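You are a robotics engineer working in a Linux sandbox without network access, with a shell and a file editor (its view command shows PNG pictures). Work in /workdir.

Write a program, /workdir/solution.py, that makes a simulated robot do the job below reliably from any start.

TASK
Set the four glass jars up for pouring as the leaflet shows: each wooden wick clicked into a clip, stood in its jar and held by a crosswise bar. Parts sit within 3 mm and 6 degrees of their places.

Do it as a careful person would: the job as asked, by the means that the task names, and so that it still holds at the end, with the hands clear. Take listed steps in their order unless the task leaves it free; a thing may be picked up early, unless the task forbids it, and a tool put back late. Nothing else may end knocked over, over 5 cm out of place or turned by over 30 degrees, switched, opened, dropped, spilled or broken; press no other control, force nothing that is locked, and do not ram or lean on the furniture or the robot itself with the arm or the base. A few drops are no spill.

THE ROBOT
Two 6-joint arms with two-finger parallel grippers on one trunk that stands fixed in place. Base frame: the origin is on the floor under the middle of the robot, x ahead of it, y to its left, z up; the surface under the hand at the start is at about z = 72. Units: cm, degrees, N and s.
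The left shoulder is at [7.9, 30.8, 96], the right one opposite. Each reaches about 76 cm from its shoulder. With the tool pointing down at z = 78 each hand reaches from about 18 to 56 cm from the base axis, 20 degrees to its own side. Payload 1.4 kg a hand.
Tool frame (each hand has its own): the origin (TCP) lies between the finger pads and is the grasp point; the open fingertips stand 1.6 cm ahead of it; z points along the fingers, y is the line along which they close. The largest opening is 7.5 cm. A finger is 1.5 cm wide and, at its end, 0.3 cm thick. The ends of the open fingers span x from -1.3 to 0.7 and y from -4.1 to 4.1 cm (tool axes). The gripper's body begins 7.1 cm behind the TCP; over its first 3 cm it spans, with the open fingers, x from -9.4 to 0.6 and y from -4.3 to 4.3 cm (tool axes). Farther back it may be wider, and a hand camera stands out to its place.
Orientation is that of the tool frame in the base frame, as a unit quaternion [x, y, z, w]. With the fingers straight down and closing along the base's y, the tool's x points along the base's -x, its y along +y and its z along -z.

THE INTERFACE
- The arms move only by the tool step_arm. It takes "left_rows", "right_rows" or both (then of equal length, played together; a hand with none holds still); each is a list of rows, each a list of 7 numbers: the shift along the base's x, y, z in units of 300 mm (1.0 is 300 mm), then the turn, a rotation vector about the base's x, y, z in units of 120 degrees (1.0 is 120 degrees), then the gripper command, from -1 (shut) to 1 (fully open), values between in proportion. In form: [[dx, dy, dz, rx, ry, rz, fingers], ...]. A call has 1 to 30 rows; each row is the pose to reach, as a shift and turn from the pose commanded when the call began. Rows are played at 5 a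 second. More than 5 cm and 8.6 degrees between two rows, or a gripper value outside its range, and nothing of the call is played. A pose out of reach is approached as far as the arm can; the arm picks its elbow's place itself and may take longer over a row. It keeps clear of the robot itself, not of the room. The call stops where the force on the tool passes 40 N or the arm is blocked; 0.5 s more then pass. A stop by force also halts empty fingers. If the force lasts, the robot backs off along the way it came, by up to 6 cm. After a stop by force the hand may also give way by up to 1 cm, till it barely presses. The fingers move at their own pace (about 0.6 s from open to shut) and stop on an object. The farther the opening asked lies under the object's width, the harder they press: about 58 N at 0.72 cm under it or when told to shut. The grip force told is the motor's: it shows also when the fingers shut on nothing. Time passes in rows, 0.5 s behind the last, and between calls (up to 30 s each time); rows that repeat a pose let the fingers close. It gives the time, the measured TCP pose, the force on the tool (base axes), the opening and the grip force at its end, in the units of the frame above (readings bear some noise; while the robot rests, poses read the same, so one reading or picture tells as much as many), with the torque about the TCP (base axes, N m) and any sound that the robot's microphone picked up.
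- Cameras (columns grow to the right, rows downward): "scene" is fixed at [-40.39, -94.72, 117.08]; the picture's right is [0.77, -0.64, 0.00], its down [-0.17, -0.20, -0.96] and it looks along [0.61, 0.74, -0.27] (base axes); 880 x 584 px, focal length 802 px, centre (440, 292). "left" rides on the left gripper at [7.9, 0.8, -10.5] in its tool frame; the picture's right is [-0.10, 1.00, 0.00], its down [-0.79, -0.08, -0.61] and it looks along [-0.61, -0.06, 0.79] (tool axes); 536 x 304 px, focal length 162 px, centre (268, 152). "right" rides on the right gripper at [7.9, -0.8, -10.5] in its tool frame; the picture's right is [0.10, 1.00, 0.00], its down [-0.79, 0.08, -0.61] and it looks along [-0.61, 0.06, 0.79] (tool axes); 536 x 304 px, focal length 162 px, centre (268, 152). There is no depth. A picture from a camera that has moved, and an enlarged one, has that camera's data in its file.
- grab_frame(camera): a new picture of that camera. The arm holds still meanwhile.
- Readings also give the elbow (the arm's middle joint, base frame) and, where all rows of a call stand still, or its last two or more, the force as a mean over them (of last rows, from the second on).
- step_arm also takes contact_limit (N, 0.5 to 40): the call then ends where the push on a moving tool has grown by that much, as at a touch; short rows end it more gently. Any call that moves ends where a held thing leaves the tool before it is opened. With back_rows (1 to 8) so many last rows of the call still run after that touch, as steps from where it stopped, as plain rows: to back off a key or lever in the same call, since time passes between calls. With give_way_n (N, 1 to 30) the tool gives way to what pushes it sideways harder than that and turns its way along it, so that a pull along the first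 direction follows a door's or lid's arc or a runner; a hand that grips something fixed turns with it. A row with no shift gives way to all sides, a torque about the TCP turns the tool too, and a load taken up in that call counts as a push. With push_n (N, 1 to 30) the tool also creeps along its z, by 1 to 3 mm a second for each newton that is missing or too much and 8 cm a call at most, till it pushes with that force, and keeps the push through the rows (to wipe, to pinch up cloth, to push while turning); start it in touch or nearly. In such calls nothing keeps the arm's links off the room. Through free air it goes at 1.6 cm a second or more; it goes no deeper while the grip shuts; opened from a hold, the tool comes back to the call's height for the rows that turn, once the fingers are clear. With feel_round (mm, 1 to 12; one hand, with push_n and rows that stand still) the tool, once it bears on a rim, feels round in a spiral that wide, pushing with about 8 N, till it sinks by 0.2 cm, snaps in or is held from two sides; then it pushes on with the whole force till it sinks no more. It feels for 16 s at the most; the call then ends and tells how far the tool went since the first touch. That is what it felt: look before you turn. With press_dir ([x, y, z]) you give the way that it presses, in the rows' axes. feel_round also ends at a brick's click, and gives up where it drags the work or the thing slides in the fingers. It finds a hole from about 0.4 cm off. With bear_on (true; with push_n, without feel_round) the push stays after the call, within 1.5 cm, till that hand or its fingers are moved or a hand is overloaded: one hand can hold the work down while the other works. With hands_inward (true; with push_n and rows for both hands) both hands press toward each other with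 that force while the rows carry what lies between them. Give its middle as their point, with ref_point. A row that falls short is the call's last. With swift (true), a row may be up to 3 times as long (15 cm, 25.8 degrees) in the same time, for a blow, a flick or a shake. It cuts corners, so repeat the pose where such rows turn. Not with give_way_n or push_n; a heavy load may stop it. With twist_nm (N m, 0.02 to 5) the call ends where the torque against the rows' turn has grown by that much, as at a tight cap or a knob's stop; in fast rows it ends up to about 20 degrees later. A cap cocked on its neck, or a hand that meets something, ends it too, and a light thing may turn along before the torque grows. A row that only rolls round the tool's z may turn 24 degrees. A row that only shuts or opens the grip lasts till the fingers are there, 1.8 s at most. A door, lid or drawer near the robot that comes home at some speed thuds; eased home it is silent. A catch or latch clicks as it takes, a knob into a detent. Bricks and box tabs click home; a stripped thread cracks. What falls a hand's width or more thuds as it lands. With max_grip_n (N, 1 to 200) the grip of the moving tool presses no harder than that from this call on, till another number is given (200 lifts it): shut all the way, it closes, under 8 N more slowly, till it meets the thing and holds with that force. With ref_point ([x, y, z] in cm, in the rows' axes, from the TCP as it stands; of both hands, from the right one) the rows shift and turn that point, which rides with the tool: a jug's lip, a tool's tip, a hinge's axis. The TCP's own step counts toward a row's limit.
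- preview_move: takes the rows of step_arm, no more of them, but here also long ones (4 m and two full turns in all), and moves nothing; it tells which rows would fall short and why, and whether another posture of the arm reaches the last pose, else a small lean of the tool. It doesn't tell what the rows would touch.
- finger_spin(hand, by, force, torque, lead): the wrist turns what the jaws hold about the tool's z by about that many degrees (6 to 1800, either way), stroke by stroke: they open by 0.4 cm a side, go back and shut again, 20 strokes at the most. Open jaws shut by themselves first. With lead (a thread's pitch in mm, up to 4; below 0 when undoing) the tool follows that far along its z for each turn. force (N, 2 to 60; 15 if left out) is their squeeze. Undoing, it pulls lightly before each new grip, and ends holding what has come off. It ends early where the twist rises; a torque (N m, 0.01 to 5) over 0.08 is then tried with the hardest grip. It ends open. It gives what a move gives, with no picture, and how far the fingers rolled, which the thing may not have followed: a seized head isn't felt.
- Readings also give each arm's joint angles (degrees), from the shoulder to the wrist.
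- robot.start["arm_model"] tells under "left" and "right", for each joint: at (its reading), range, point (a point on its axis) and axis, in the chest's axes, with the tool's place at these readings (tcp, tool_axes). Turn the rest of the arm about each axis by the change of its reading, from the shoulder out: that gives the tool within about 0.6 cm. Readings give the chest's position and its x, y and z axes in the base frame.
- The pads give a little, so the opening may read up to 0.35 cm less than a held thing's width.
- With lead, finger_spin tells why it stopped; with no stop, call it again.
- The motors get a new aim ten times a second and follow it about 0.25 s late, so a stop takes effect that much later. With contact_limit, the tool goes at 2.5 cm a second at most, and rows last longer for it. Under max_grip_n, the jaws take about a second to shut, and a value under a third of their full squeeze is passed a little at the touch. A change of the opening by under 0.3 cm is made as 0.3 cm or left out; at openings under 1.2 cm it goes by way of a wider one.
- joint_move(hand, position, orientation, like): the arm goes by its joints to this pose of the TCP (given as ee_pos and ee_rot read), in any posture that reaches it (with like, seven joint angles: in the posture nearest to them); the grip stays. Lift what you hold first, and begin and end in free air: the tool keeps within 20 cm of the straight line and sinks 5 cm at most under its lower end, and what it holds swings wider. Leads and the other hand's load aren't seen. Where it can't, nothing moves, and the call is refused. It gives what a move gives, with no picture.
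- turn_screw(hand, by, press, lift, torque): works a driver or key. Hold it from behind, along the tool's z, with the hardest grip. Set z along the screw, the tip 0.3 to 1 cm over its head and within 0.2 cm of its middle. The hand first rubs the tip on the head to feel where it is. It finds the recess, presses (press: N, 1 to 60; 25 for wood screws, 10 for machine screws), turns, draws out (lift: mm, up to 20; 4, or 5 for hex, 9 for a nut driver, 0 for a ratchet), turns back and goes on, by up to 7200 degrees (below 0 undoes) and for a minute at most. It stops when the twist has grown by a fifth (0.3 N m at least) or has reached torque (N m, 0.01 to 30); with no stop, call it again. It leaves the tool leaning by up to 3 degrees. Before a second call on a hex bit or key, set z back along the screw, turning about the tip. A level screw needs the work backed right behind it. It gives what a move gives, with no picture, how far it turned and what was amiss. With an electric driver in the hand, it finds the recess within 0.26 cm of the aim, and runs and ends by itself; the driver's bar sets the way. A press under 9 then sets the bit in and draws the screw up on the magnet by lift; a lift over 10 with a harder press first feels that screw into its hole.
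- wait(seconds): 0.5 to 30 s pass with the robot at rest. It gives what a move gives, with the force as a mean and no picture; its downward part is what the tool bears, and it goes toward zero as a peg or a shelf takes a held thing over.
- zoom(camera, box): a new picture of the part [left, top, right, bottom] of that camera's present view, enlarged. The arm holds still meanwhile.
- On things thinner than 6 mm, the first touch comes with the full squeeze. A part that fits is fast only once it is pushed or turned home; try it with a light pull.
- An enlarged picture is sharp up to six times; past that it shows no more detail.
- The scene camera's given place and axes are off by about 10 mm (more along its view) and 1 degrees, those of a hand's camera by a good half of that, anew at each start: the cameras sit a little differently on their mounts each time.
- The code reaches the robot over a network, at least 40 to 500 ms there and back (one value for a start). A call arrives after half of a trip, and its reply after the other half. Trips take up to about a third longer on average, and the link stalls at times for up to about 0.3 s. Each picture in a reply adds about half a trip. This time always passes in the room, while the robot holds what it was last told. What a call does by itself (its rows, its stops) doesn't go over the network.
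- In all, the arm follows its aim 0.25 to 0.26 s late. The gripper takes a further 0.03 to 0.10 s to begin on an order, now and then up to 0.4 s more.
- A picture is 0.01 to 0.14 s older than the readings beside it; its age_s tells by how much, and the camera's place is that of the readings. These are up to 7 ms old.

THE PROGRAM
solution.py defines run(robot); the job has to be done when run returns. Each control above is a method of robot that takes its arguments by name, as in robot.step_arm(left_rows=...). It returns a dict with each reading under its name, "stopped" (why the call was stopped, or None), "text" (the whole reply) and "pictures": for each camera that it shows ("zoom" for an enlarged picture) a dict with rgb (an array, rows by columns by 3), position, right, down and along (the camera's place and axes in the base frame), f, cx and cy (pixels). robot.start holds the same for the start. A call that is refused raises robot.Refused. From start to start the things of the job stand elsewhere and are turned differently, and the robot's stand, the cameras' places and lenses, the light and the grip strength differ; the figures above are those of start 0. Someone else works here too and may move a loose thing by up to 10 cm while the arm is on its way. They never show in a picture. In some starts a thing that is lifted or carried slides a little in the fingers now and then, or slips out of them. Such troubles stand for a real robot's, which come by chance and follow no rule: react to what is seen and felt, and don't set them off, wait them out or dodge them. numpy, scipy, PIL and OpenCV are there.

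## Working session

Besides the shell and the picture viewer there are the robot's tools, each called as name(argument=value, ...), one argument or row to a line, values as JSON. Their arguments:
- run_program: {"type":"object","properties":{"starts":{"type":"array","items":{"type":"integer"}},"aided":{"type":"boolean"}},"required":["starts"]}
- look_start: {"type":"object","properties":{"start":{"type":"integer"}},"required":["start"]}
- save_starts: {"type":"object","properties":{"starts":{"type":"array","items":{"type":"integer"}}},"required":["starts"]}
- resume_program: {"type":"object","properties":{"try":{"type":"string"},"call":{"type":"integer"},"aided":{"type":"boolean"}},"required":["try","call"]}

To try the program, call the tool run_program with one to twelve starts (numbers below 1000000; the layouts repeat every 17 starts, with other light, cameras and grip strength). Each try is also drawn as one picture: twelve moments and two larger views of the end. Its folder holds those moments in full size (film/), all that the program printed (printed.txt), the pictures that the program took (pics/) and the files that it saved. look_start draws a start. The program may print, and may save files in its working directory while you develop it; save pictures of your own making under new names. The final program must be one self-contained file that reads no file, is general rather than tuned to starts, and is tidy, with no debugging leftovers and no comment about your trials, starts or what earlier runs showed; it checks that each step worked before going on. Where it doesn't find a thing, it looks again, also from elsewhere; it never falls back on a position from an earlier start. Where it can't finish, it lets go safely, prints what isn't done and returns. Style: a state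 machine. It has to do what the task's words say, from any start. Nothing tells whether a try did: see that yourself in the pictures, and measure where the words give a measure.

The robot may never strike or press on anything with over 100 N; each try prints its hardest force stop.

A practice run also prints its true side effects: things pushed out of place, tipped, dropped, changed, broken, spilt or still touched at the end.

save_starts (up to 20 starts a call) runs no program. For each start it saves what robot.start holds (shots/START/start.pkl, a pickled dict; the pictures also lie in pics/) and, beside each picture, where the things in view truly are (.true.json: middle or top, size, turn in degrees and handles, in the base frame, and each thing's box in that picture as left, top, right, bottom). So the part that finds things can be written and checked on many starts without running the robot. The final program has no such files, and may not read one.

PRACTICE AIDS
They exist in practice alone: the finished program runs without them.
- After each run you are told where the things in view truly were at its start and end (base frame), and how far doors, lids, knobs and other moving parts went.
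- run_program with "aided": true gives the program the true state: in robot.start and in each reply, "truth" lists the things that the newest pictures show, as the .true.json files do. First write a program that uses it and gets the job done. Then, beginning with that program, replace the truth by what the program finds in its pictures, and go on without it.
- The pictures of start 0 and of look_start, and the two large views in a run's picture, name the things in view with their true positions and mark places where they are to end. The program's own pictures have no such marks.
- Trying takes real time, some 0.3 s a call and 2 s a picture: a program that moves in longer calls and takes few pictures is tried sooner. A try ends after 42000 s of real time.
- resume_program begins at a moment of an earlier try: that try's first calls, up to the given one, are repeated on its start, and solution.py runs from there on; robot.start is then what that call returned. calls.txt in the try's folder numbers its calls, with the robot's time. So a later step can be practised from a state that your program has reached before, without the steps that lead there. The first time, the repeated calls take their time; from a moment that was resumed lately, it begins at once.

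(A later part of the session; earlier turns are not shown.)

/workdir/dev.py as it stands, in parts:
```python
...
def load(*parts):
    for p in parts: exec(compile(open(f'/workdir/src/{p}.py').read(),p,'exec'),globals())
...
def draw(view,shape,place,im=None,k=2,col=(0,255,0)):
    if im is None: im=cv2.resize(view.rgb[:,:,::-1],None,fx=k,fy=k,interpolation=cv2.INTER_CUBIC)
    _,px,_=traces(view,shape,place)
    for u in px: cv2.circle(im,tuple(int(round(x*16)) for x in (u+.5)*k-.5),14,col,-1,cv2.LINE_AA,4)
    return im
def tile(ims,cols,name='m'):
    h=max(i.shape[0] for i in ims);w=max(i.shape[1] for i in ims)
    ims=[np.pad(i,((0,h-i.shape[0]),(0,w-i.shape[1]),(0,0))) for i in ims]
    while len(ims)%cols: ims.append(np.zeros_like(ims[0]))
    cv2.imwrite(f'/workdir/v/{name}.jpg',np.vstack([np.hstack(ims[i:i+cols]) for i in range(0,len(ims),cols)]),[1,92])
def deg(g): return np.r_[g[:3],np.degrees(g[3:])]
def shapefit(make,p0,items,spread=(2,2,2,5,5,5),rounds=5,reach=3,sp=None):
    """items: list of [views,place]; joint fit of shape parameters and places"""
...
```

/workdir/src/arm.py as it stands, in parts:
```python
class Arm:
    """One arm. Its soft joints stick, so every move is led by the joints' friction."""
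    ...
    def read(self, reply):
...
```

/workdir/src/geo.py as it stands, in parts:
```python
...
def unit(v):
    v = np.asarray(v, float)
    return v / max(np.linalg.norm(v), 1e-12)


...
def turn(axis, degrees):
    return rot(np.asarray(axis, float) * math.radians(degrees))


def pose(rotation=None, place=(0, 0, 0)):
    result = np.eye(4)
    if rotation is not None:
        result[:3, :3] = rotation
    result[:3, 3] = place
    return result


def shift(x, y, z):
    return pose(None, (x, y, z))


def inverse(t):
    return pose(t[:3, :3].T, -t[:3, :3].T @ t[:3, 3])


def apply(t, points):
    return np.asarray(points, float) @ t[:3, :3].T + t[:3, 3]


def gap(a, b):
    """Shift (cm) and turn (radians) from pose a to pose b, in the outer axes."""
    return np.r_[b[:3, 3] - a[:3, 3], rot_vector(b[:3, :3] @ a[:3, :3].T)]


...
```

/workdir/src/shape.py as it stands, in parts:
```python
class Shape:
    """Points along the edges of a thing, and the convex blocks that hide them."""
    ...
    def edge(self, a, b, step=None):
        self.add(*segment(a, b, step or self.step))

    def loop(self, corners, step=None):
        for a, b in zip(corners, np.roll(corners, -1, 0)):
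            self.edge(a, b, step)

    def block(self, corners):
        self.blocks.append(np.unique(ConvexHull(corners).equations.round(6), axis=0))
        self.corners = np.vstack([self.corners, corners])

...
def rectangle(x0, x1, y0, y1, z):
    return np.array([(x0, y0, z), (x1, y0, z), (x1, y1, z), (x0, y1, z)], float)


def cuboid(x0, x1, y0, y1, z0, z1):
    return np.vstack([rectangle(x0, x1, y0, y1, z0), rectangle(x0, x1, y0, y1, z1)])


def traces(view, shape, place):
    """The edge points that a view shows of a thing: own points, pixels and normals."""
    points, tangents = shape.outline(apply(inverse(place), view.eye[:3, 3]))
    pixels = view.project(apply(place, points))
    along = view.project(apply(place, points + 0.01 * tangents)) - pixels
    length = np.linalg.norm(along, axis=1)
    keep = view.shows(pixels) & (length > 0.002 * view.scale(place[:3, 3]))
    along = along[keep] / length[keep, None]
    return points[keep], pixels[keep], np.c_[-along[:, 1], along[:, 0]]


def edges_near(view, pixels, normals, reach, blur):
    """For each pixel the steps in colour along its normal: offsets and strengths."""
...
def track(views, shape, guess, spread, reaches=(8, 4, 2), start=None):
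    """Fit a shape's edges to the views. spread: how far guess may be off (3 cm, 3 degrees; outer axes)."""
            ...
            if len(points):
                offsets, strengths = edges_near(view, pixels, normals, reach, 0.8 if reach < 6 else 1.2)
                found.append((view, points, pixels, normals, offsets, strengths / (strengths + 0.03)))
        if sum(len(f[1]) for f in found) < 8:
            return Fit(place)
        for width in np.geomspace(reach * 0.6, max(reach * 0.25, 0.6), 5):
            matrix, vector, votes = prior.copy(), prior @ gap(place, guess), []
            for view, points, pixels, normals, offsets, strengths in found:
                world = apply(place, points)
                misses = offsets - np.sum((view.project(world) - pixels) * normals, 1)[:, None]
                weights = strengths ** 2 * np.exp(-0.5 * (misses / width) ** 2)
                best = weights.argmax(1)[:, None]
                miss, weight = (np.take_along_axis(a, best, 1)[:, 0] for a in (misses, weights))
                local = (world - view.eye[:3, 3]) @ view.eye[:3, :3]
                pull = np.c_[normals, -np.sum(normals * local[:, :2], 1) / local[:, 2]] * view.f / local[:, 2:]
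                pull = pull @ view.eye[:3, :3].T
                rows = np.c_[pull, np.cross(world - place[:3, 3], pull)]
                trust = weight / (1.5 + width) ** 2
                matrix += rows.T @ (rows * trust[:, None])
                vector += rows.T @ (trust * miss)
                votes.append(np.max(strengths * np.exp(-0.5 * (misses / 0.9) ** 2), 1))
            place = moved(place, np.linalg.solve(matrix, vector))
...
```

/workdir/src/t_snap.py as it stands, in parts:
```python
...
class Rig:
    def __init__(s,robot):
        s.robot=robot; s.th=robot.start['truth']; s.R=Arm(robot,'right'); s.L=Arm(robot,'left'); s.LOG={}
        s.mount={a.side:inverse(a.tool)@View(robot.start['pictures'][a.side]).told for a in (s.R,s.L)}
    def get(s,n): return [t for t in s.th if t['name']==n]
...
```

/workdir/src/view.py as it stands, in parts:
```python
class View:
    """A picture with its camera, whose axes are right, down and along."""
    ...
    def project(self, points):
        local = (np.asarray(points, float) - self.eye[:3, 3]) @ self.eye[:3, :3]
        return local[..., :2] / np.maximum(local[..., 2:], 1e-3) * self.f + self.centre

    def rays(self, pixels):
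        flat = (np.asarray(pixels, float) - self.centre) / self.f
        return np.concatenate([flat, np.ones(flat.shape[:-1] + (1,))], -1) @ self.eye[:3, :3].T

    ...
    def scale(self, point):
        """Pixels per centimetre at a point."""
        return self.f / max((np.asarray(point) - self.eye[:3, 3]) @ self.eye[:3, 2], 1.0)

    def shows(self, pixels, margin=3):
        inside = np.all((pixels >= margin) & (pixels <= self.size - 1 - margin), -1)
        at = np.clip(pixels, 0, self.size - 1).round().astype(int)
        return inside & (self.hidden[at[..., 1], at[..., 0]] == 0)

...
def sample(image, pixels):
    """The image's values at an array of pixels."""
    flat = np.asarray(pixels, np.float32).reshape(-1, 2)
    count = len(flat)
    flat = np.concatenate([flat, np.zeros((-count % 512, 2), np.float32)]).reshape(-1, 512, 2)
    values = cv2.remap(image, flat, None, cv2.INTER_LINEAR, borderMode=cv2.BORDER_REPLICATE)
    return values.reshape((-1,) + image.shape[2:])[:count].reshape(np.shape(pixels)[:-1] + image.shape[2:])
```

View /workdir/v/m.jpg

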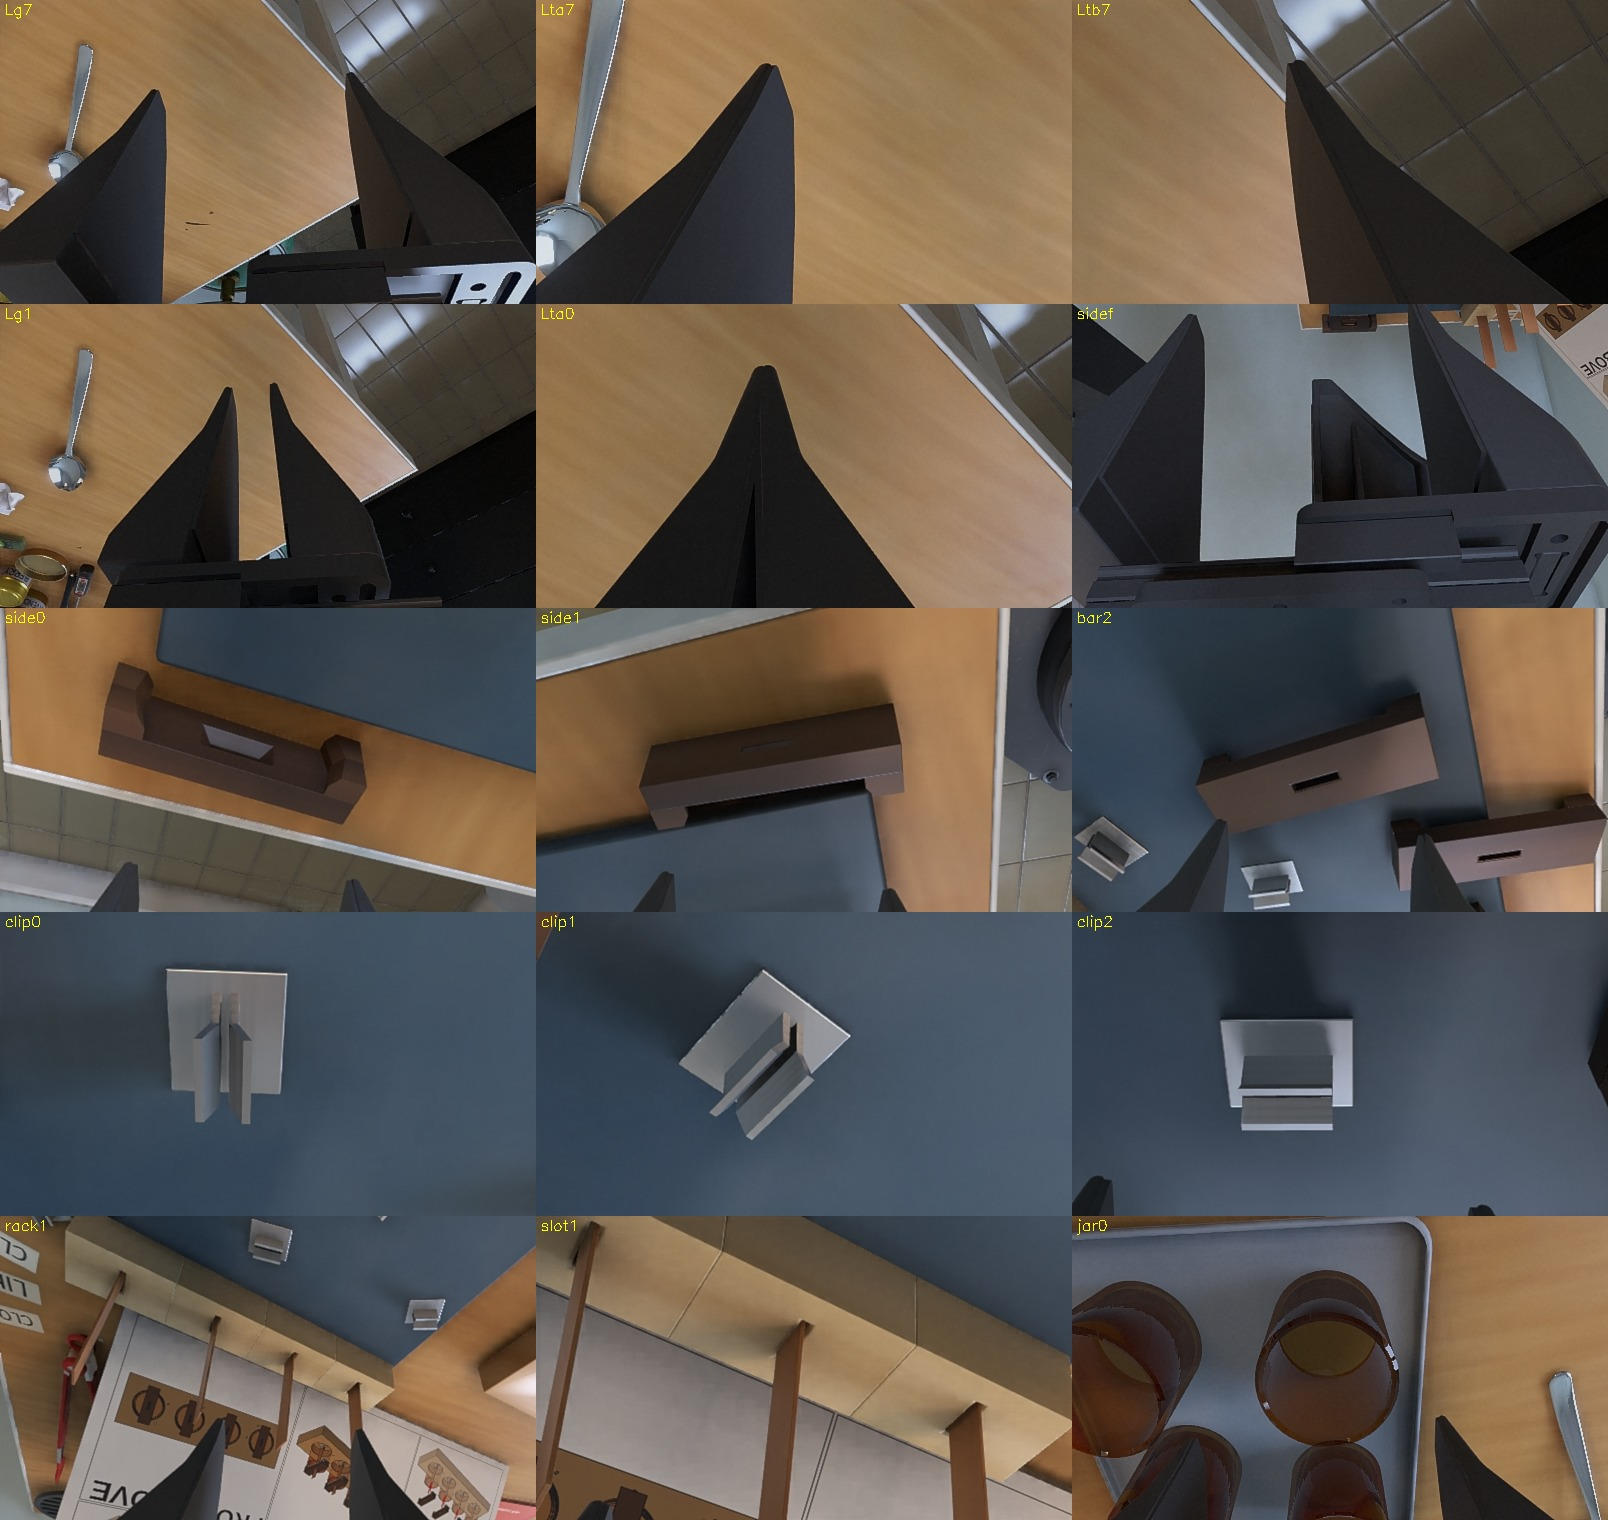

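```bash
cd /workdir; cat > f_parts.py <<'E'
from dev import *
d=pickle.load(open('runs/009_start1/log.pkl','rb'));L=d['log']
def V(n): return View(L[n]['pic'],L[n]['tool']@d['mount'][L[n]['side']])
def prism(s,prof,x0,x1,steps):
    a=np.array([(x0,y,z) for y,z in prof]);b=np.array([(x1,y,z) for y,z in prof]); s.block(np.vstack([a,b])); return a,b
class Clip(Shape):
    def __init__(s,p):
        super().__init__(.15); t,h,yi,yo,zk,Yi,Zi,Yo,Zo,zk2=p
        for z in (t,): s.loop(rectangle(-1.1,1.1,-.9,.9,z))
        s.loop(rectangle(-1.1,1.1,-.9,.9,0)); s.block(cuboid(-1.1,1.1,-.9,.9,0,t))
        E=lambda a,b,n: s.add(np.array(a)+np.outer((np.arange(n)+.5)/n,np.array(b)-a),unit(np.array(b)-a))
        for k in (-1,1):
            pr=[(k*yi,t),(k*yi,zk),(k*Yi,Zi),(k*Yo,Zo),(k*yo,zk2),(k*yo,t)]
            prism(s,[pr[0],pr[1],pr[4],pr[5]],-h,h,0); prism(s,pr[1:5],-h,h,0)
            for y,z in pr: E((-h,y,z),(h,y,z),10)
            for x in (-h,h):
                for i,n in zip(range(6),(4,4,1,4,4,1)): E((x,*pr[i]),(x,*pr[(i+1)%6]),n)
class Bar(Shape):
    def __init__(s,p):
        super().__init__(.3); zs,xf,sx,sy,xf2,zf,fx,fy=p
        E=lambda a,b,n: s.add(np.array(a)+np.outer((np.arange(n)+.5)/n,np.array(b)-a),unit(np.array(b)-a))
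        s.loop(rectangle(-3.8,3.8,-1.1,1.1,1.6)); s.block(cuboid(-3.8,3.8,-1.1,1.1,zs,1.6))
        for R,n in ((rectangle(-sx,sx,-sy,sy,1.6),(8,2,8,2)),(rectangle(-fx,fx,-fy,fy,zs),(8,4,8,4))):
            for i in range(4): E(R[i],R[(i+1)%4],n[i])
        for y in (-1.1,1.1):
            E((-xf,y,zs),(xf,y,zs),18)
            for k in (-1,1):
                E((k*3.8,y,0),(k*3.8,y,1.6),5);E((k*3.8,y,0),(k*xf2,y,0),3);E((k*xf2,y,0),(k*xf,y,zf),3);E((k*xf,y,zf),(k*xf,y,zs),2)
        for k in (-1,1):
            pr=[(3.8,0),(xf2,0),(xf,zf),(xf,zs),(3.8,zs)]
            s.block(np.array([(k*x,y,z) for x,z in pr for y in (-1.1,1.1)]))
            for x,z in pr[:4]: E((k*x,-1.1,z),(k*x,1.1,z),7)
def multi(v,sh,T,r=2,st=.5,re=(12,6,3)):
    c=[]
    for a in np.arange(-r,r+.01,st):
        for b in np.arange(-r,r+.01,st):
            c.append(track([v],sh,T,(2,2,1,3,3,3),re[:1],start=shift(a,b,0)@T))
    c.sort(key=lambda f:-f.score)
    return max((track([v],sh,T,(2,2,1,3,3,3),re,start=f.place) for f in c[:8]),key=lambda f:f.score)
if __name__=='__main__':
    p=[.1,.75,.06,.18,.75,.3,1.3,.42,1.24,.72]; sh=Clip(p); it=[]
    T=pose(turn(Z,-8),(48.6,-22.3,72.8))
    for i in range(4):
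        v=V('clip%d'%i); f=multi(v,sh,T,1.5,.25); print(f.score,deg(gap(T,f.place))); it.append([[v],f.place])
    p=shapefit(Clip,p,it,reach=5); p=shapefit(Clip,p,it,reach=3)
    ims=[draw(v[0],Clip(p),pl,k=3)[100:750,350:1100] for v,pl in it[:3]]
    p=[.8,2.85,.8,.13,3.2,.45,1.1,.45]; sh=Bar(p); it=[]
    T=pose(turn(Z,0),(44.7,-27.2,72.8)); S=pose(turn(Z,177)@turn(X,-90),(42.3,-37.4,73.1))@shift(0,0,-.8)
    for n,t in (('side0',S),('side3',S),('side1',S),('bar0',T),('bar1',T),('bar2',T)):
        v=V(n); f=multi(v,sh,t,2,.5); print(f.score,deg(gap(t,f.place))); it.append([[v],f.place])
    p=shapefit(Bar,p,it,reach=5); p=shapefit(Bar,p,it,reach=3)
    ims+=[cv2.resize(draw(it[i][0][0],Bar(p),it[i][1],k=2)[:608,100:850],(750,608)) for i in (0,1,5)]
    tile([cv2.resize(i,None,fx=.75,fy=.75,interpolation=cv2.INTER_AREA) for i in ims],3)
E
python3 f_parts.py
```

```text
0.6090000180841959 [-0.46 -0.69  0.33  0.85  2.15  4.19]
0.5545005582416848 [ 0.36 -0.63  0.18 -0.33  0.86  3.24]
0.6850572026695411 [ 0.94  0.08  0.22  0.18 -1.1   3.64]
0.5150208447877583 [-0.88 -0.47  0.08  0.98  0.87  4.31]
rms 0.45 p [0.001, 0.758, 0.063, 0.191, 0.623, 0.289, 1.224, 0.427, 1.216, 0.796]
rms 0.34 p [0.001, 0.758, 0.064, 0.192, 0.626, 0.29, 1.225, 0.427, 1.217, 0.796]
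0.44894760364137937 [-1.19  0.34  0.33  2.36  2.36  2.69]
0.36266673237170255 [-1.36  0.41  0.25  1.66  0.83  2.83]
0.6678531772093601 [ 0.94 -0.08  0.22  0.94 -1.57  3.83]
0.7944891252083098 [-0.34 -0.57  0.26  0.38  0.67  4.03]
0.663036636648697 [-1.08 -0.02  0.31  0.35  1.44  3.48]
0.7050227552315894 [ 0.86 -0.03  0.15  1.57 -0.71  3.6 ]
rms 0.47 p [0.699, 2.739, 0.783, 0.127, 3.04, 0.277, 1.115, 0.505]
rms 0.3 p [0.698, 2.718, 0.783, 0.129, 2.99, 0.35, 1.118, 0.505]
```

View /workdir/v/m.jpg

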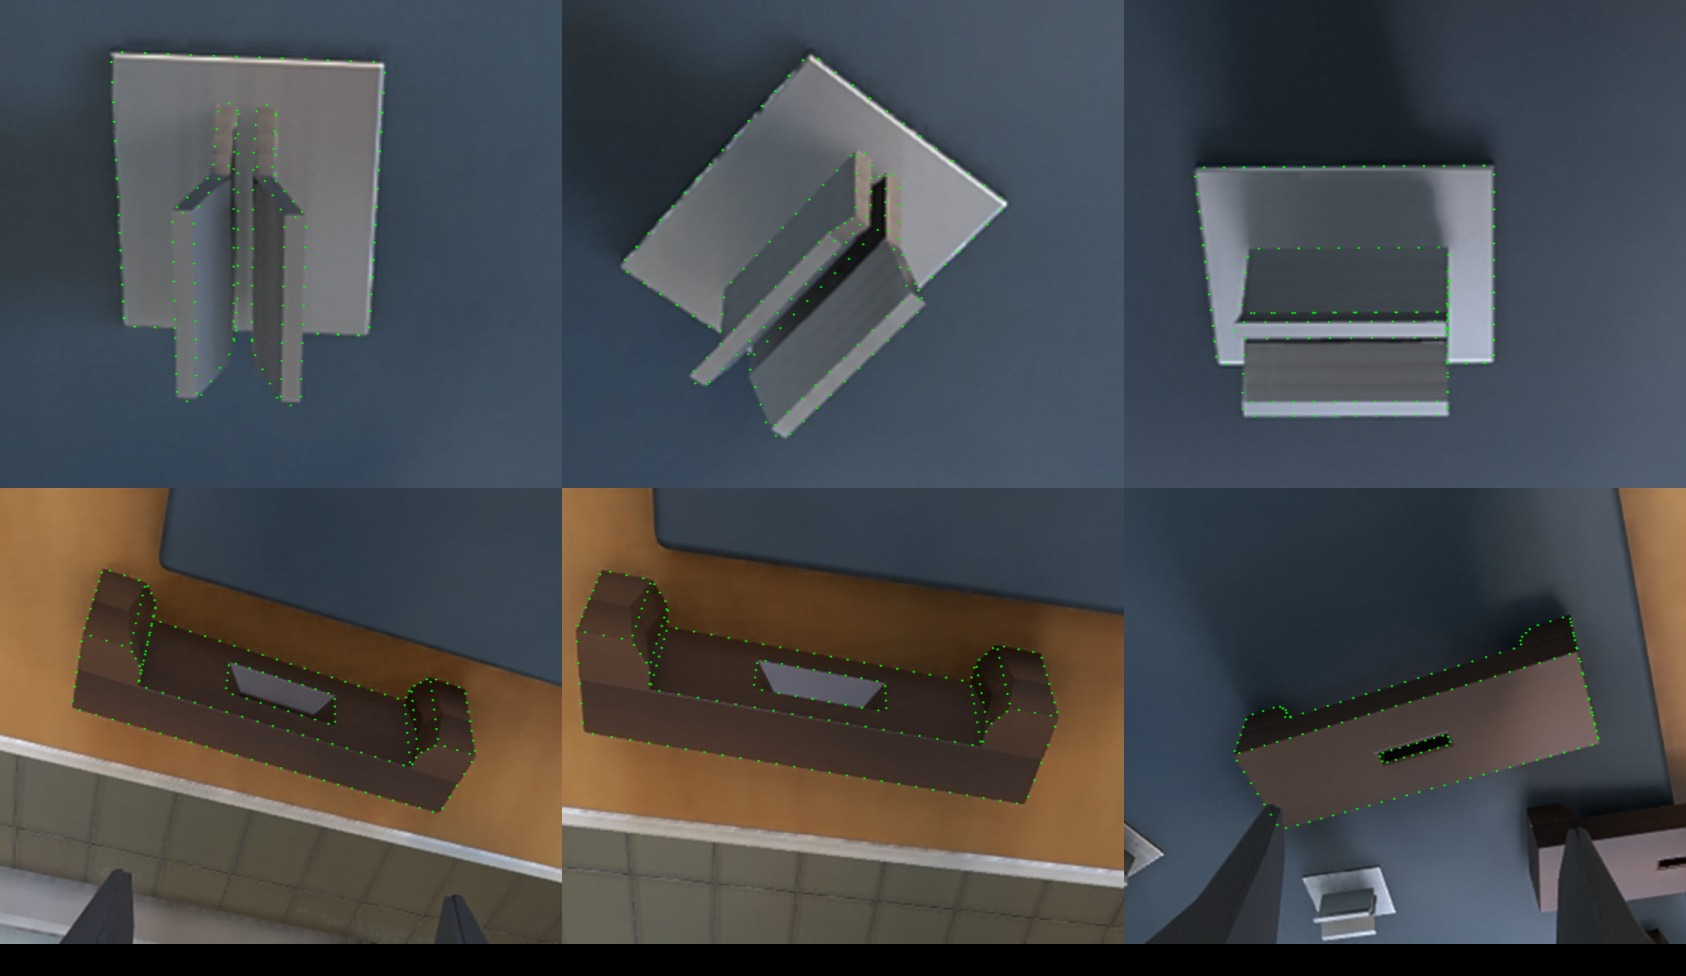

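```bash
cd /workdir
cat > f_rack.py <<'E'
from f_parts import *
class Kit(Shape):
    def __init__(s,p):
        super().__init__(.6); x0,x1,hy,zt,mx0,mx1,my,mz=p
        E=lambda a,b,n: s.add(np.array(a)+np.outer((np.arange(n)+.5)/n,np.array(b)-a),unit(np.array(b)-a))
        def loop(R,n):
            for i in range(4): E(R[i],R[(i+1)%4],n[i%2])
        loop(rectangle(x0,x1,-hy,hy,zt),(6,30)); loop(rectangle(x0,x1,-hy,hy,.8),(6,30)); s.block(cuboid(x0,x1,-hy,hy,.8,zt))
        for y in (-hy,-5.4,0,5.4,hy):
            E((x0,y,.8),(x0,y,zt),5)
            if abs(y)<6: E((x0,y,zt),(x1,y,zt),5)
        loop(rectangle(mx0,mx1,-my,my,mz),(25,25)); loop(rectangle(mx0,mx1,-my,my,.1),(25,25)); s.block(cuboid(mx0,mx1,-my,my,0.1,mz))
if __name__=='__main__':
    p=[-1.5,1.5,10.8,3.8,-19,1.6,11.2,.7]; sh=Kit(p); it=[]
    T=pose(None,(59,-24.5,72))
    names=['barw0','barw1','barw2','clipw0','clipw1','rackw0','rackw1','rackw2','rackw3']
    for n in names:
        v=V(n); c=L[n]['tool']; t=c@pose(turn(Z,-3.7))@inverse(c)@T
        vs=[v]+([V(n.replace('w',''))] if 'rack' in n else [])
        f=multi(v,sh,t,1.5,.75,(10,6,3)); print(f.score,deg(gap(T,f.place))); it.append([vs,f.place])
    p=shapefit(Kit,p,it,reach=7,sp=1); p=shapefit(Kit,p,it,reach=4); p=shapefit(Kit,p,it,reach=2.5)
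    for (v,pl),n in zip(it,names):
        c=L[n]['tool']; true=T@inverse(pl)@c; print(n,deg(gap(c,true)))
    tile([draw(it[i][0][-1],Kit(p),it[i][1],k=1.5) for i in (0,2,6,8)],2)
E
python3 f_rack.py
```

```text
0.46033540726021993 [-1.05  0.46 -0.14  0.57  1.58  4.01]
0.4397624209042761 [-1.78  0.82 -0.1   0.95  1.33  3.5 ]
0.4908735034638672 [ 0.1   0.87  0.3   2.12 -0.59  3.84]
0.4322166076938462 [-0.7   0.18 -0.1  -1.13  0.99  3.99]
0.45064869227587895 [-0.15  0.04 -0.02  0.14  1.04  3.85]
0.5106236930579542 [-0.27 -0.3  -0.13 -1.71 -2.16  2.86]
0.5599034483962438 [ 1.46  1.42 -1.28 -3.68 -4.22  1.11]
0.5264163485380625 [-0.94 -0.16 -0.17 -1.29  0.9   4.01]
0.5705138136855734 [ 0.1  -0.81 -0.21 -1.04 -3.63  3.07]
rms 0.64 p [-1.463, 1.77, 10.839, 3.277, -19.408, 1.651, 11.156, 0.717]
rms 0.39 p [-1.478, 1.772, 10.824, 3.248, -19.394, 1.65, 11.139, 0.695]
rms 0.28 p [-1.479, 1.773, 10.826, 3.249, -19.397, 1.652, 11.14, 0.701]
barw0 [ 0.36  0.65 -0.28 -0.88 -0.63 -4.1 ]
barw1 [ 1.    0.05 -0.34 -1.25 -1.43 -3.54]
barw2 [-0.74  0.4  -0.31 -1.68 -0.06 -4.06]
clipw0 [ 0.55  0.71 -0.29 -0.73 -0.79 -4.31]
clipw1 [-0.14  0.72 -0.3  -0.84  0.02 -4.31]
rackw0 [ 0.32  0.61 -0.18  0.52 -0.86 -4.02]
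rackw1 [-0.41 -2.65  1.72  3.9   5.   -0.77]
rackw2 [ 0.8   0.41 -0.16  0.12 -1.82 -3.69]
rackw3 [ 0.26  0.93 -0.19  0.37 -0.77 -3.84]
```

View /workdir/v/m.jpg

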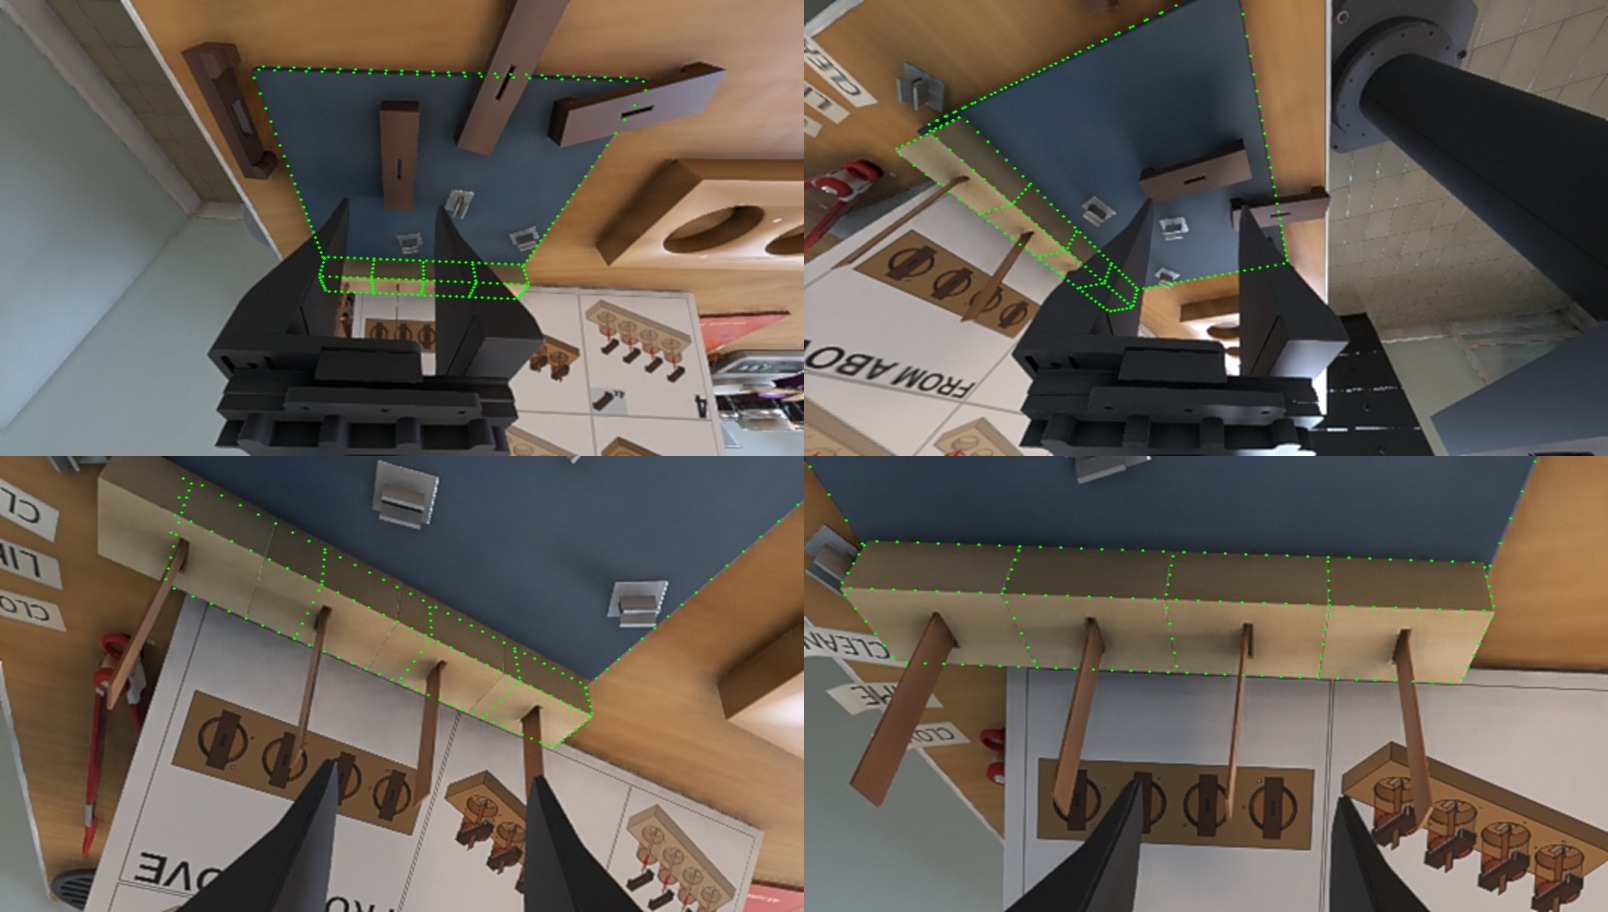

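```bash
cd /workdir
cat > f_fing.py <<'E'
from f_parts import *
from scipy.optimize import least_squares
M=d['mount']['left']
def contour(n):
    v=View(L[n]['pic'],M); g=v.rgb.astype(np.float32); s=cv2.GaussianBlur(g[...,0]-0.6*g[...,2],(0,0),.7)
    m=(s<55).astype(np.uint8)
    cs=cv2.findContours(m,cv2.RETR_EXTERNAL,cv2.CHAIN_APPROX_NONE)[0]
    c=max(cs,key=cv2.contourArea)[:,0].astype(float)
    gx,gy=cv2.Sobel(s,5,1,0)/8,cv2.Sobel(s,5,0,1)/8
    n_=np.c_[sample(gx,c),sample(gy,c)]; n_/=np.linalg.norm(n_,axis=1,keepdims=True)+1e-9
    ok=v.shows(c,4); c,n_=c[ok],n_[ok]
    off,st=edges_near(v,c,n_,2,.8); c=c+n_*off[:,:1]
    return v,c,n_
# rays of the -y finger, in told tool axes
data={}
for w in (7,5,3):
    R=[];N=[]
    for n in ('Lta%d'%w,'Lg%d'%w):
        v,c,nn=contour(n); r=v.rays(c); 
        hit=M[:3,3]+r*((-3-M[2,3])/r[:,2:])
        keep=(r[:,1]/np.linalg.norm(r,axis=1)<-0.02)
        R.append(r[keep]);N.append(nn[keep])
    data[w]=(np.vstack(R),np.vstack(N),L['Lg%d'%w]['width'])
def curves(C):
    out={}
    for w,(r,n,W) in data.items():
        r=r@C.T; ang=np.degrees(np.arctan2(-r[:,0],r[:,2])); lat=r[:,1]/np.hypot(r[:,0],r[:,2]); out[w]=(ang,lat,n[:,0],W)
    return out
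# direction of travel from the tips
tips=[]
for w in (7,5,3,1):
    for k in 'a':
        v,c,nn=contour('Lt%s%d'%(k,w)); r=v.rays(c); ang=np.arctan2(-r[:,0],r[:,2]); ok=(np.abs(c[:,0]-268)<110)&(r[:,1]<0)&(c[:,1]>25); i=np.argsort(np.where(ok,ang,9))[:4]; tips.append(unit(r[i].mean(0))); print(w,np.degrees(ang[i].mean()),c[i].mean(0))
for w in (5,3,1):
    v,c,nn=contour('Ltb%d'%w); r=v.rays(c); ang=np.arctan2(-r[:,0],r[:,2]); ok=(np.abs(c[:,0]-268)<60)&(c[:,1]>45); i=np.argsort(np.where(ok,ang,9))[:4]; print('b',w,np.degrees(ang[i].mean()),c[i].mean(0))
cv=curves(np.eye(3))
for a in np.arange(33.5,62,1.5):
    row=[]
    for sgn in (1,-1):
        l=[];W=[]
        for w,(ang,lat,nx,wd) in cv.items():
            s=(np.abs(ang-a)<.3)&(nx*sgn>.3)
            if s.sum()>1: 
                m=np.median(lat[s]); s&=np.abs(lat-m)<.015
                if s.sum()>1: l.append(np.polyval(np.polyfit(ang[s]-a,lat[s],1),0));W.append(-wd/2)
        if len(l)==3:
            k,b=np.polyfit(W,l,1); D=1/k; row.append(np.r_[M[0,3]-D*np.sin(np.radians(a)),b*D+M[1,3],M[2,3]+D*np.cos(np.radians(a)),D*np.std(np.polyval([k,b],W)-l)*10])
        else: row.append(None)
    print(a,*row)
E
python3 f_fing.py 2>&1 | grep -v -i warn
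```

```text
7 29.386725457178425 [229.41  63.3 ]
5 29.367184030271194 [226.49  62.74]
3 29.361935408236384 [223.5   62.85]
1 29.368067542456625 [219.46  62.68]
b 5 28.489569760394776 [236.43  46.56]
b 3 28.88214742328502 [302.58  47.43]
b 1 26.14628499733987 [328.24   5.  ]
33.5 None None
35.0 None [ 4.34  0.75 -5.46  2.29]
36.5 [-0.8  -0.66  1.22  0.01] [ 0.95 -1.49 -1.15  0.02]
38.0 [-1.08 -0.66  0.95  0.03] [ 3.61  0.07 -5.05  1.78]
39.5 [-1.34 -0.66  0.66  0.04] [ 0.95 -1.9  -2.12  0.  ]
41.0 [-1.62 -0.68  0.41  0.02] [ 2.4  -1.04 -4.21  0.96]
42.5 [-1.84 -0.69  0.09  0.03] [ 1.46 -1.88 -3.51  0.31]
44.0 [-2.12 -0.71 -0.17  0.01] [ 0.96 -2.41 -3.35  0.02]
45.5 [-2.35 -0.72 -0.47  0.03] None
47.0 None None
48.5 None None
50.0 None None
51.5 None None
53.0 None None
54.5 None [ 10.45   4.35 -12.36  -4.76]
56.0 None [ 10.71   4.55 -12.44  -4.76]
57.5 None [ 10.49   5.35 -12.19  -4.67]
59.0 None [ 11.76   5.96 -12.86  -6.8 ]
60.5 None [ 12.37   6.35 -13.07  -6.32]
```

```bash
cd /workdir; cat > f_fing2.py <<'E'
exec(open('f_fing.py').read().split('# rays of')[0])
ims=[]
for n in ('Lta7','Lg7','Lta5','Lg5','Lg3'):
    v,c,nn=contour(n); r=v.rays(c); w=L[n]['width']; o=M[:3,3]
    a=o+r*((0.95-o[0])/r[:,:1]); b=o+r*((-0.66-w/2-o[1])/r[:,1:2])
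    left=r[:,1]<0
    so=left&(nn[:,0]<-.3)&(a[:,2]>-7.5); si=left&(nn[:,0]>.5)&(b[:,2]>-7)&(b[:,2]<2.2)
    A=a[so]+[0,.66+w/2,0]; B=b[si]
    print(n,'outer',[(z,round(float(np.median(A[np.abs(A[:,2]-z)<.06,1])),2)) for z in (1.8,1.5,1,.5,0,-.5,-1,-2,-3,-4,-5,-6) if (np.abs(A[:,2]-z)<.06).any()])
    print(n,'inner',[(z,round(float(np.median(B[np.abs(B[:,2]-z)<.08,0])),2)) for z in (2,1.9,1.8,1.6,1.4,1.2,1,.5,0,-.5,-1,-2,-3) if (np.abs(B[:,2]-z)<.08).any()])
E
python3 f_fing2.py 2>&1 | grep -v -i warn
```

```text
Lta7 outer [(1.8, -3.5), (1.5, -0.29), (1, -1.78), (0.5, -1.73), (0, -1.68), (-0.5, -1.62), (-1, -0.79), (-2, -1.19), (-3, -1.75)]
Lta7 inner [(1.9, 0.26), (1.8, -0.29), (1.6, -0.47), (1.4, -0.65), (1.2, -0.83), (1, -1.04), (0.5, -1.47), (0, -1.83), (-0.5, -2.18), (-2, 3.85), (-3, 3.37)]
Lg7 outer [(-6, 4.27)]
Lg7 inner []
Lta5 outer [(1.8, -0.22), (1.5, -0.3), (1, -0.38), (0.5, -0.47), (0, -0.56), (-0.5, -0.65), (-1, -0.78), (-2, -1.19), (-3, -1.62)]
Lta5 inner [(1.9, 0.28), (1.8, -0.23), (1.6, -0.48), (1.4, -0.64), (1.2, -0.82), (1, -1.02), (0.5, -1.48), (0, -1.78), (-0.5, -2.15)]
Lg5 outer [(1.8, -0.19), (1.5, -0.29), (1, -0.37), (0.5, -0.46), (0, -0.55), (-0.5, -0.64), (-1, -0.77), (-2, -1.19), (-3, -1.61), (-4, -2.03), (-5, -2.45), (-6, 2.78)]
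Lg5 inner [(1.9, 0.29), (1.8, 0.18), (1.6, -0.44), (1.4, -0.68), (1.2, -0.84), (1, -1.0), (0.5, -1.39), (0, -1.76), (-0.5, -2.13), (-1, -2.5), (-2, -3.12), (-3, -3.75)]
Lg3 outer [(1.8, -0.2), (1.5, -0.29), (1, -0.37), (0.5, -0.46), (0, -0.55), (-0.5, -0.64), (-1, -0.76), (-2, -1.19), (-3, -1.61), (-4, -2.03), (-5, -2.44), (-6, -2.28)]
Lg3 inner [(1.9, 0.24), (1.8, -0.15), (1.6, -0.46), (1.4, -0.6), (1.2, -0.86), (1, -1.05), (0.5, -1.39), (0, -1.73), (-0.5, -2.04), (-1, -2.36), (-2, -3.0), (-3, -3.61)]
```

save_starts(
  starts=[17,18,19,20,21,22,23,24,25,26,27,28,29,30,31,32,33],
)

```text
shots/17: start.pkl, pics/000_scene.true.json, pics/000_right.true.json, pics/000_left.true.json
shots/18: start.pkl, pics/000_scene.true.json, pics/000_right.true.json, pics/000_left.true.json
shots/19: start.pkl, pics/000_scene.true.json, pics/000_right.true.json, pics/000_left.true.json
shots/20: start.pkl, pics/000_scene.true.json, pics/000_right.true.json, pics/000_left.true.json
shots/21: start.pkl, pics/000_scene.true.json, pics/000_right.true.json, pics/000_left.true.json
shots/22: start.pkl, pics/000_scene.true.json, pics/000_right.true.json, pics/000_left.true.json
shots/23: start.pkl, pics/000_scene.true.json, pics/000_right.true.json, pics/000_left.true.json
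shots/24: start.pkl, pics/000_scene.true.json, pics/000_right.true.json, pics/000_left.true.json
shots/25: start.pkl, pics/000_scene.true.json, pics/000_right.true.json, pics/000_left.true.json
shots/26: start.pkl, pics/000_scene.true.json, pics/000_right.true.json, pics/000_left.true.json
shots/27: start.pkl, pics/000_scene.true.json, pics/000_right.true.json, pics/000_left.true.json
shots/28: start.pkl, pics/000_scene.true.json, pics/000_right.true.json, pics/000_left.true.json
shots/29: start.pkl, pics/000_scene.true.json, pics/000_right.true.json, pics/000_left.true.json
shots/30: start.pkl, pics/000_scene.true.json, pics/000_right.true.json, pics/000_left.true.json
shots/31: start.pkl, pics/000_scene.true.json, pics/000_right.true.json, pics/000_left.true.json
shots/32: start.pkl, pics/000_scene.true.json, pics/000_right.true.json, pics/000_left.true.json
shots/33: start.pkl, pics/000_scene.true.json, pics/000_right.true.json, pics/000_left.true.json
```

```bash
cd /workdir; cat > f_fing3.py <<'E'
from dev import *
class Fingers(Shape):
    def __init__(s,w,dx=-.3,dz=-.34):
        super().__init__(.15)
        for k in (-1,1):
            outer=[(.95,.22,1.8),(.95,.29,1.5),(.95,.70,-.85),(.95,2.44,-5)]
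            inner=[(-.27,0,1.8),(-1.03,0,1),(-1.43,0,.5),(-2.12,0,-.5),(-3.7,0,-3)]
            tip=[(.95,.03,1.93),(.95,.15,1.93)]
            for line,st in ((outer,.15),(inner,.15),(tip,.02)):
                P=np.array([(x+dx,k*(y+w/2),z+dz) for x,y,z in line])
                for a,b in zip(P,P[1:]): s.edge(a,b,st)
    def outline(s,eye): return s.points,s.tangents
if __name__=='__main__':
    sh=Fingers(7.5); ims=[]; out={'left':[],'right':[]}; told={'left':[],'right':[]}
    for st in range(34):
        S=pickle.load(open(f'shots/{st}/start.pkl','rb'))
        for side in out:
            a=Arm(type('R',(),{'start':S}),side); v=View(S['pictures'][side]); v.eye=inverse(a.tool)@v.told
            told[side].append(v.eye[:3,3])
            piv=pose(None,v.eye[:3,3]); s2=Shape(1); s2.add(sh.points-v.eye[:3,3],sh.tangents)
            c=[track([v],s2,piv,(.7,.7,.7,.7,.7,.7),(6,),start=shift(x,y,0)@piv) for x in (-1,-.5,0,.5,1) for y in (-1.5,-1,-.5,0,.5,1,1.5)]
            c.sort(key=lambda f:-f.score)
            f=max((track([v],s2,piv,(.7,.7,.7,1,1,1),(4,2,2),start=f.place) for f in c[:4]),key=lambda f:f.score)
            true=piv@inverse(f.place)@v.eye
            out[side].append(np.r_[deg(gap(v.eye,true)),f.score])
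            if st<3: ims.append(draw(v,s2,f.place,k=3)[330:700,450:1150])
    for s in out: o=np.array(out[s]); print(s,'mean',o.mean(0),'sd',o.std(0),'min score',o[:,6].min(),'told',np.mean(told[s],0),np.std(told[s],0)); print(o[:8])
    tile([cv2.resize(i,None,fx=.7,fy=.7) for i in ims],3)
E
python3 f_fing3.py
```

```text
left mean [1.  1.5 0.  0.  0.  0.  0. ] sd [0. 0. 0. 0. 0. 0. 0.] min score 0.0 told [  7.91   0.77 -10.54] [0.04 0.03 0.01]
[[1.  1.5 0.  0.  0.  0.  0. ]
 [1.  1.5 0.  0.  0.  0.  0. ]
 [1.  1.5 0.  0.  0.  0.  0. ]
 [1.  1.5 0.  0.  0.  0.  0. ]
 [1.  1.5 0.  0.  0.  0.  0. ]
 [1.  1.5 0.  0.  0.  0.  0. ]
 [1.  1.5 0.  0.  0.  0.  0. ]
 [1.  1.5 0.  0.  0.  0.  0. ]]
right mean [1.  1.5 0.  0.  0.  0.  0. ] sd [0. 0. 0. 0. 0. 0. 0.] min score 0.0 told [  7.93  -0.75 -10.5 ] [0.08 0.09 0.01]
[[1.  1.5 0.  0.  0.  0.  0. ]
 [1.  1.5 0.  0.  0.  0.  0. ]
 [1.  1.5 0.  0.  0.  0.  0. ]
 [1.  1.5 0.  0.  0.  0.  0. ]
 [1.  1.5 0.  0.  0.  0.  0. ]
 [1.  1.5 0.  0.  0.  0.  0. ]
 [1.  1.5 0.  0.  0.  0.  0. ]
 [1.  1.5 0.  0.  0.  0.  0. ]]
```

View /workdir/v/m.jpg

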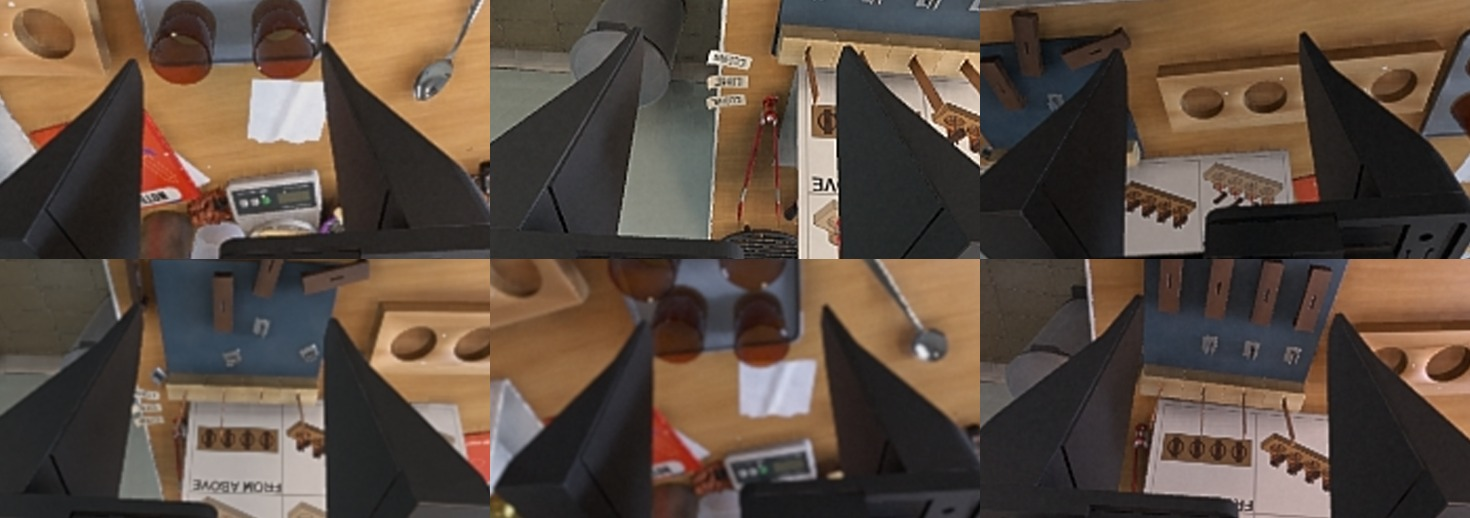

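```bash
cd /workdir; python3 - <<'E'
s=open('src/shape.py').read()
s=s.replace("""    pixels = view.project(apply(place, points))
    along = view.project(apply(place, points + 0.01 * tangents)) - pixels
    length = np.linalg.norm(along, axis=1)
    keep = view.shows(pixels) & (length > 0.002 * view.scale(place[:3, 3]))
""","""    world = apply(place, points)
    pixels = view.project(world)
    along = view.project(apply(place, points + 0.01 * tangents)) - pixels
    length = np.linalg.norm(along, axis=1)
    keep = view.shows(pixels) & (length > 0.002 * view.scale(world))
""")
open('src/shape.py','w').write(s)
s=open('src/view.py').read()
s=s.replace("return self.f / max((np.asarray(point) - self.eye[:3, 3]) @ self.eye[:3, 2], 1.0)","return self.f / np.maximum((np.asarray(point) - self.eye[:3, 3]) @ self.eye[:3, 2], 1.0)")
open('src/view.py','w').write(s)
E
python3 f_fing3.py
```

```text
left mean [-0.1   0.06  0.27  0.02  0.28  0.03  0.86] sd [0.31 0.3  0.56 0.33 0.24 0.18 0.04] min score 0.6473992532978232 told [  7.91   0.77 -10.54] [0.04 0.03 0.01]
[[-0.31  0.66  0.41  0.1   0.65 -0.27  0.86]
 [-0.38  0.57 -0.28 -0.18  0.33 -0.15  0.85]
 [ 0.26  0.16 -0.12 -0.05  0.19  0.07  0.87]
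 [-0.03 -0.31  0.07  0.12  0.72  0.08  0.85]
 [ 0.23 -0.03 -0.81  0.28  0.07 -0.21  0.84]
 [ 0.08  0.19  0.93  0.49  0.33 -0.12  0.87]
 [-0.2   0.27  0.5  -0.    0.24 -0.12  0.87]
 [ 0.52 -0.38 -0.21  0.36 -0.    0.27  0.88]]
right mean [-0.17 -0.01  0.12 -0.02  0.24 -0.    0.85] sd [0.55 0.33 0.44 0.3  0.23 0.18 0.03] min score 0.7676357782782114 told [  7.93  -0.75 -10.5 ] [0.08 0.09 0.01]
[[-1.29  0.04  0.84 -0.15  0.09  0.21  0.87]
 [-0.29  0.58  0.52 -0.29  0.28 -0.06  0.88]
 [-0.59 -0.25  0.52  0.36  0.38 -0.04  0.83]
 [-0.35  0.7   0.08 -0.25  0.41 -0.28  0.87]
 [-0.21 -0.19  0.52 -0.44  0.33  0.27  0.88]
 [-0.65  0.06  0.6   0.75 -0.03 -0.17  0.84]
 [ 0.72  0.34 -0.07 -0.33  0.44 -0.09  0.81]
 [ 0.98 -0.07 -0.04 -0.38  0.64 -0.07  0.88]]
```

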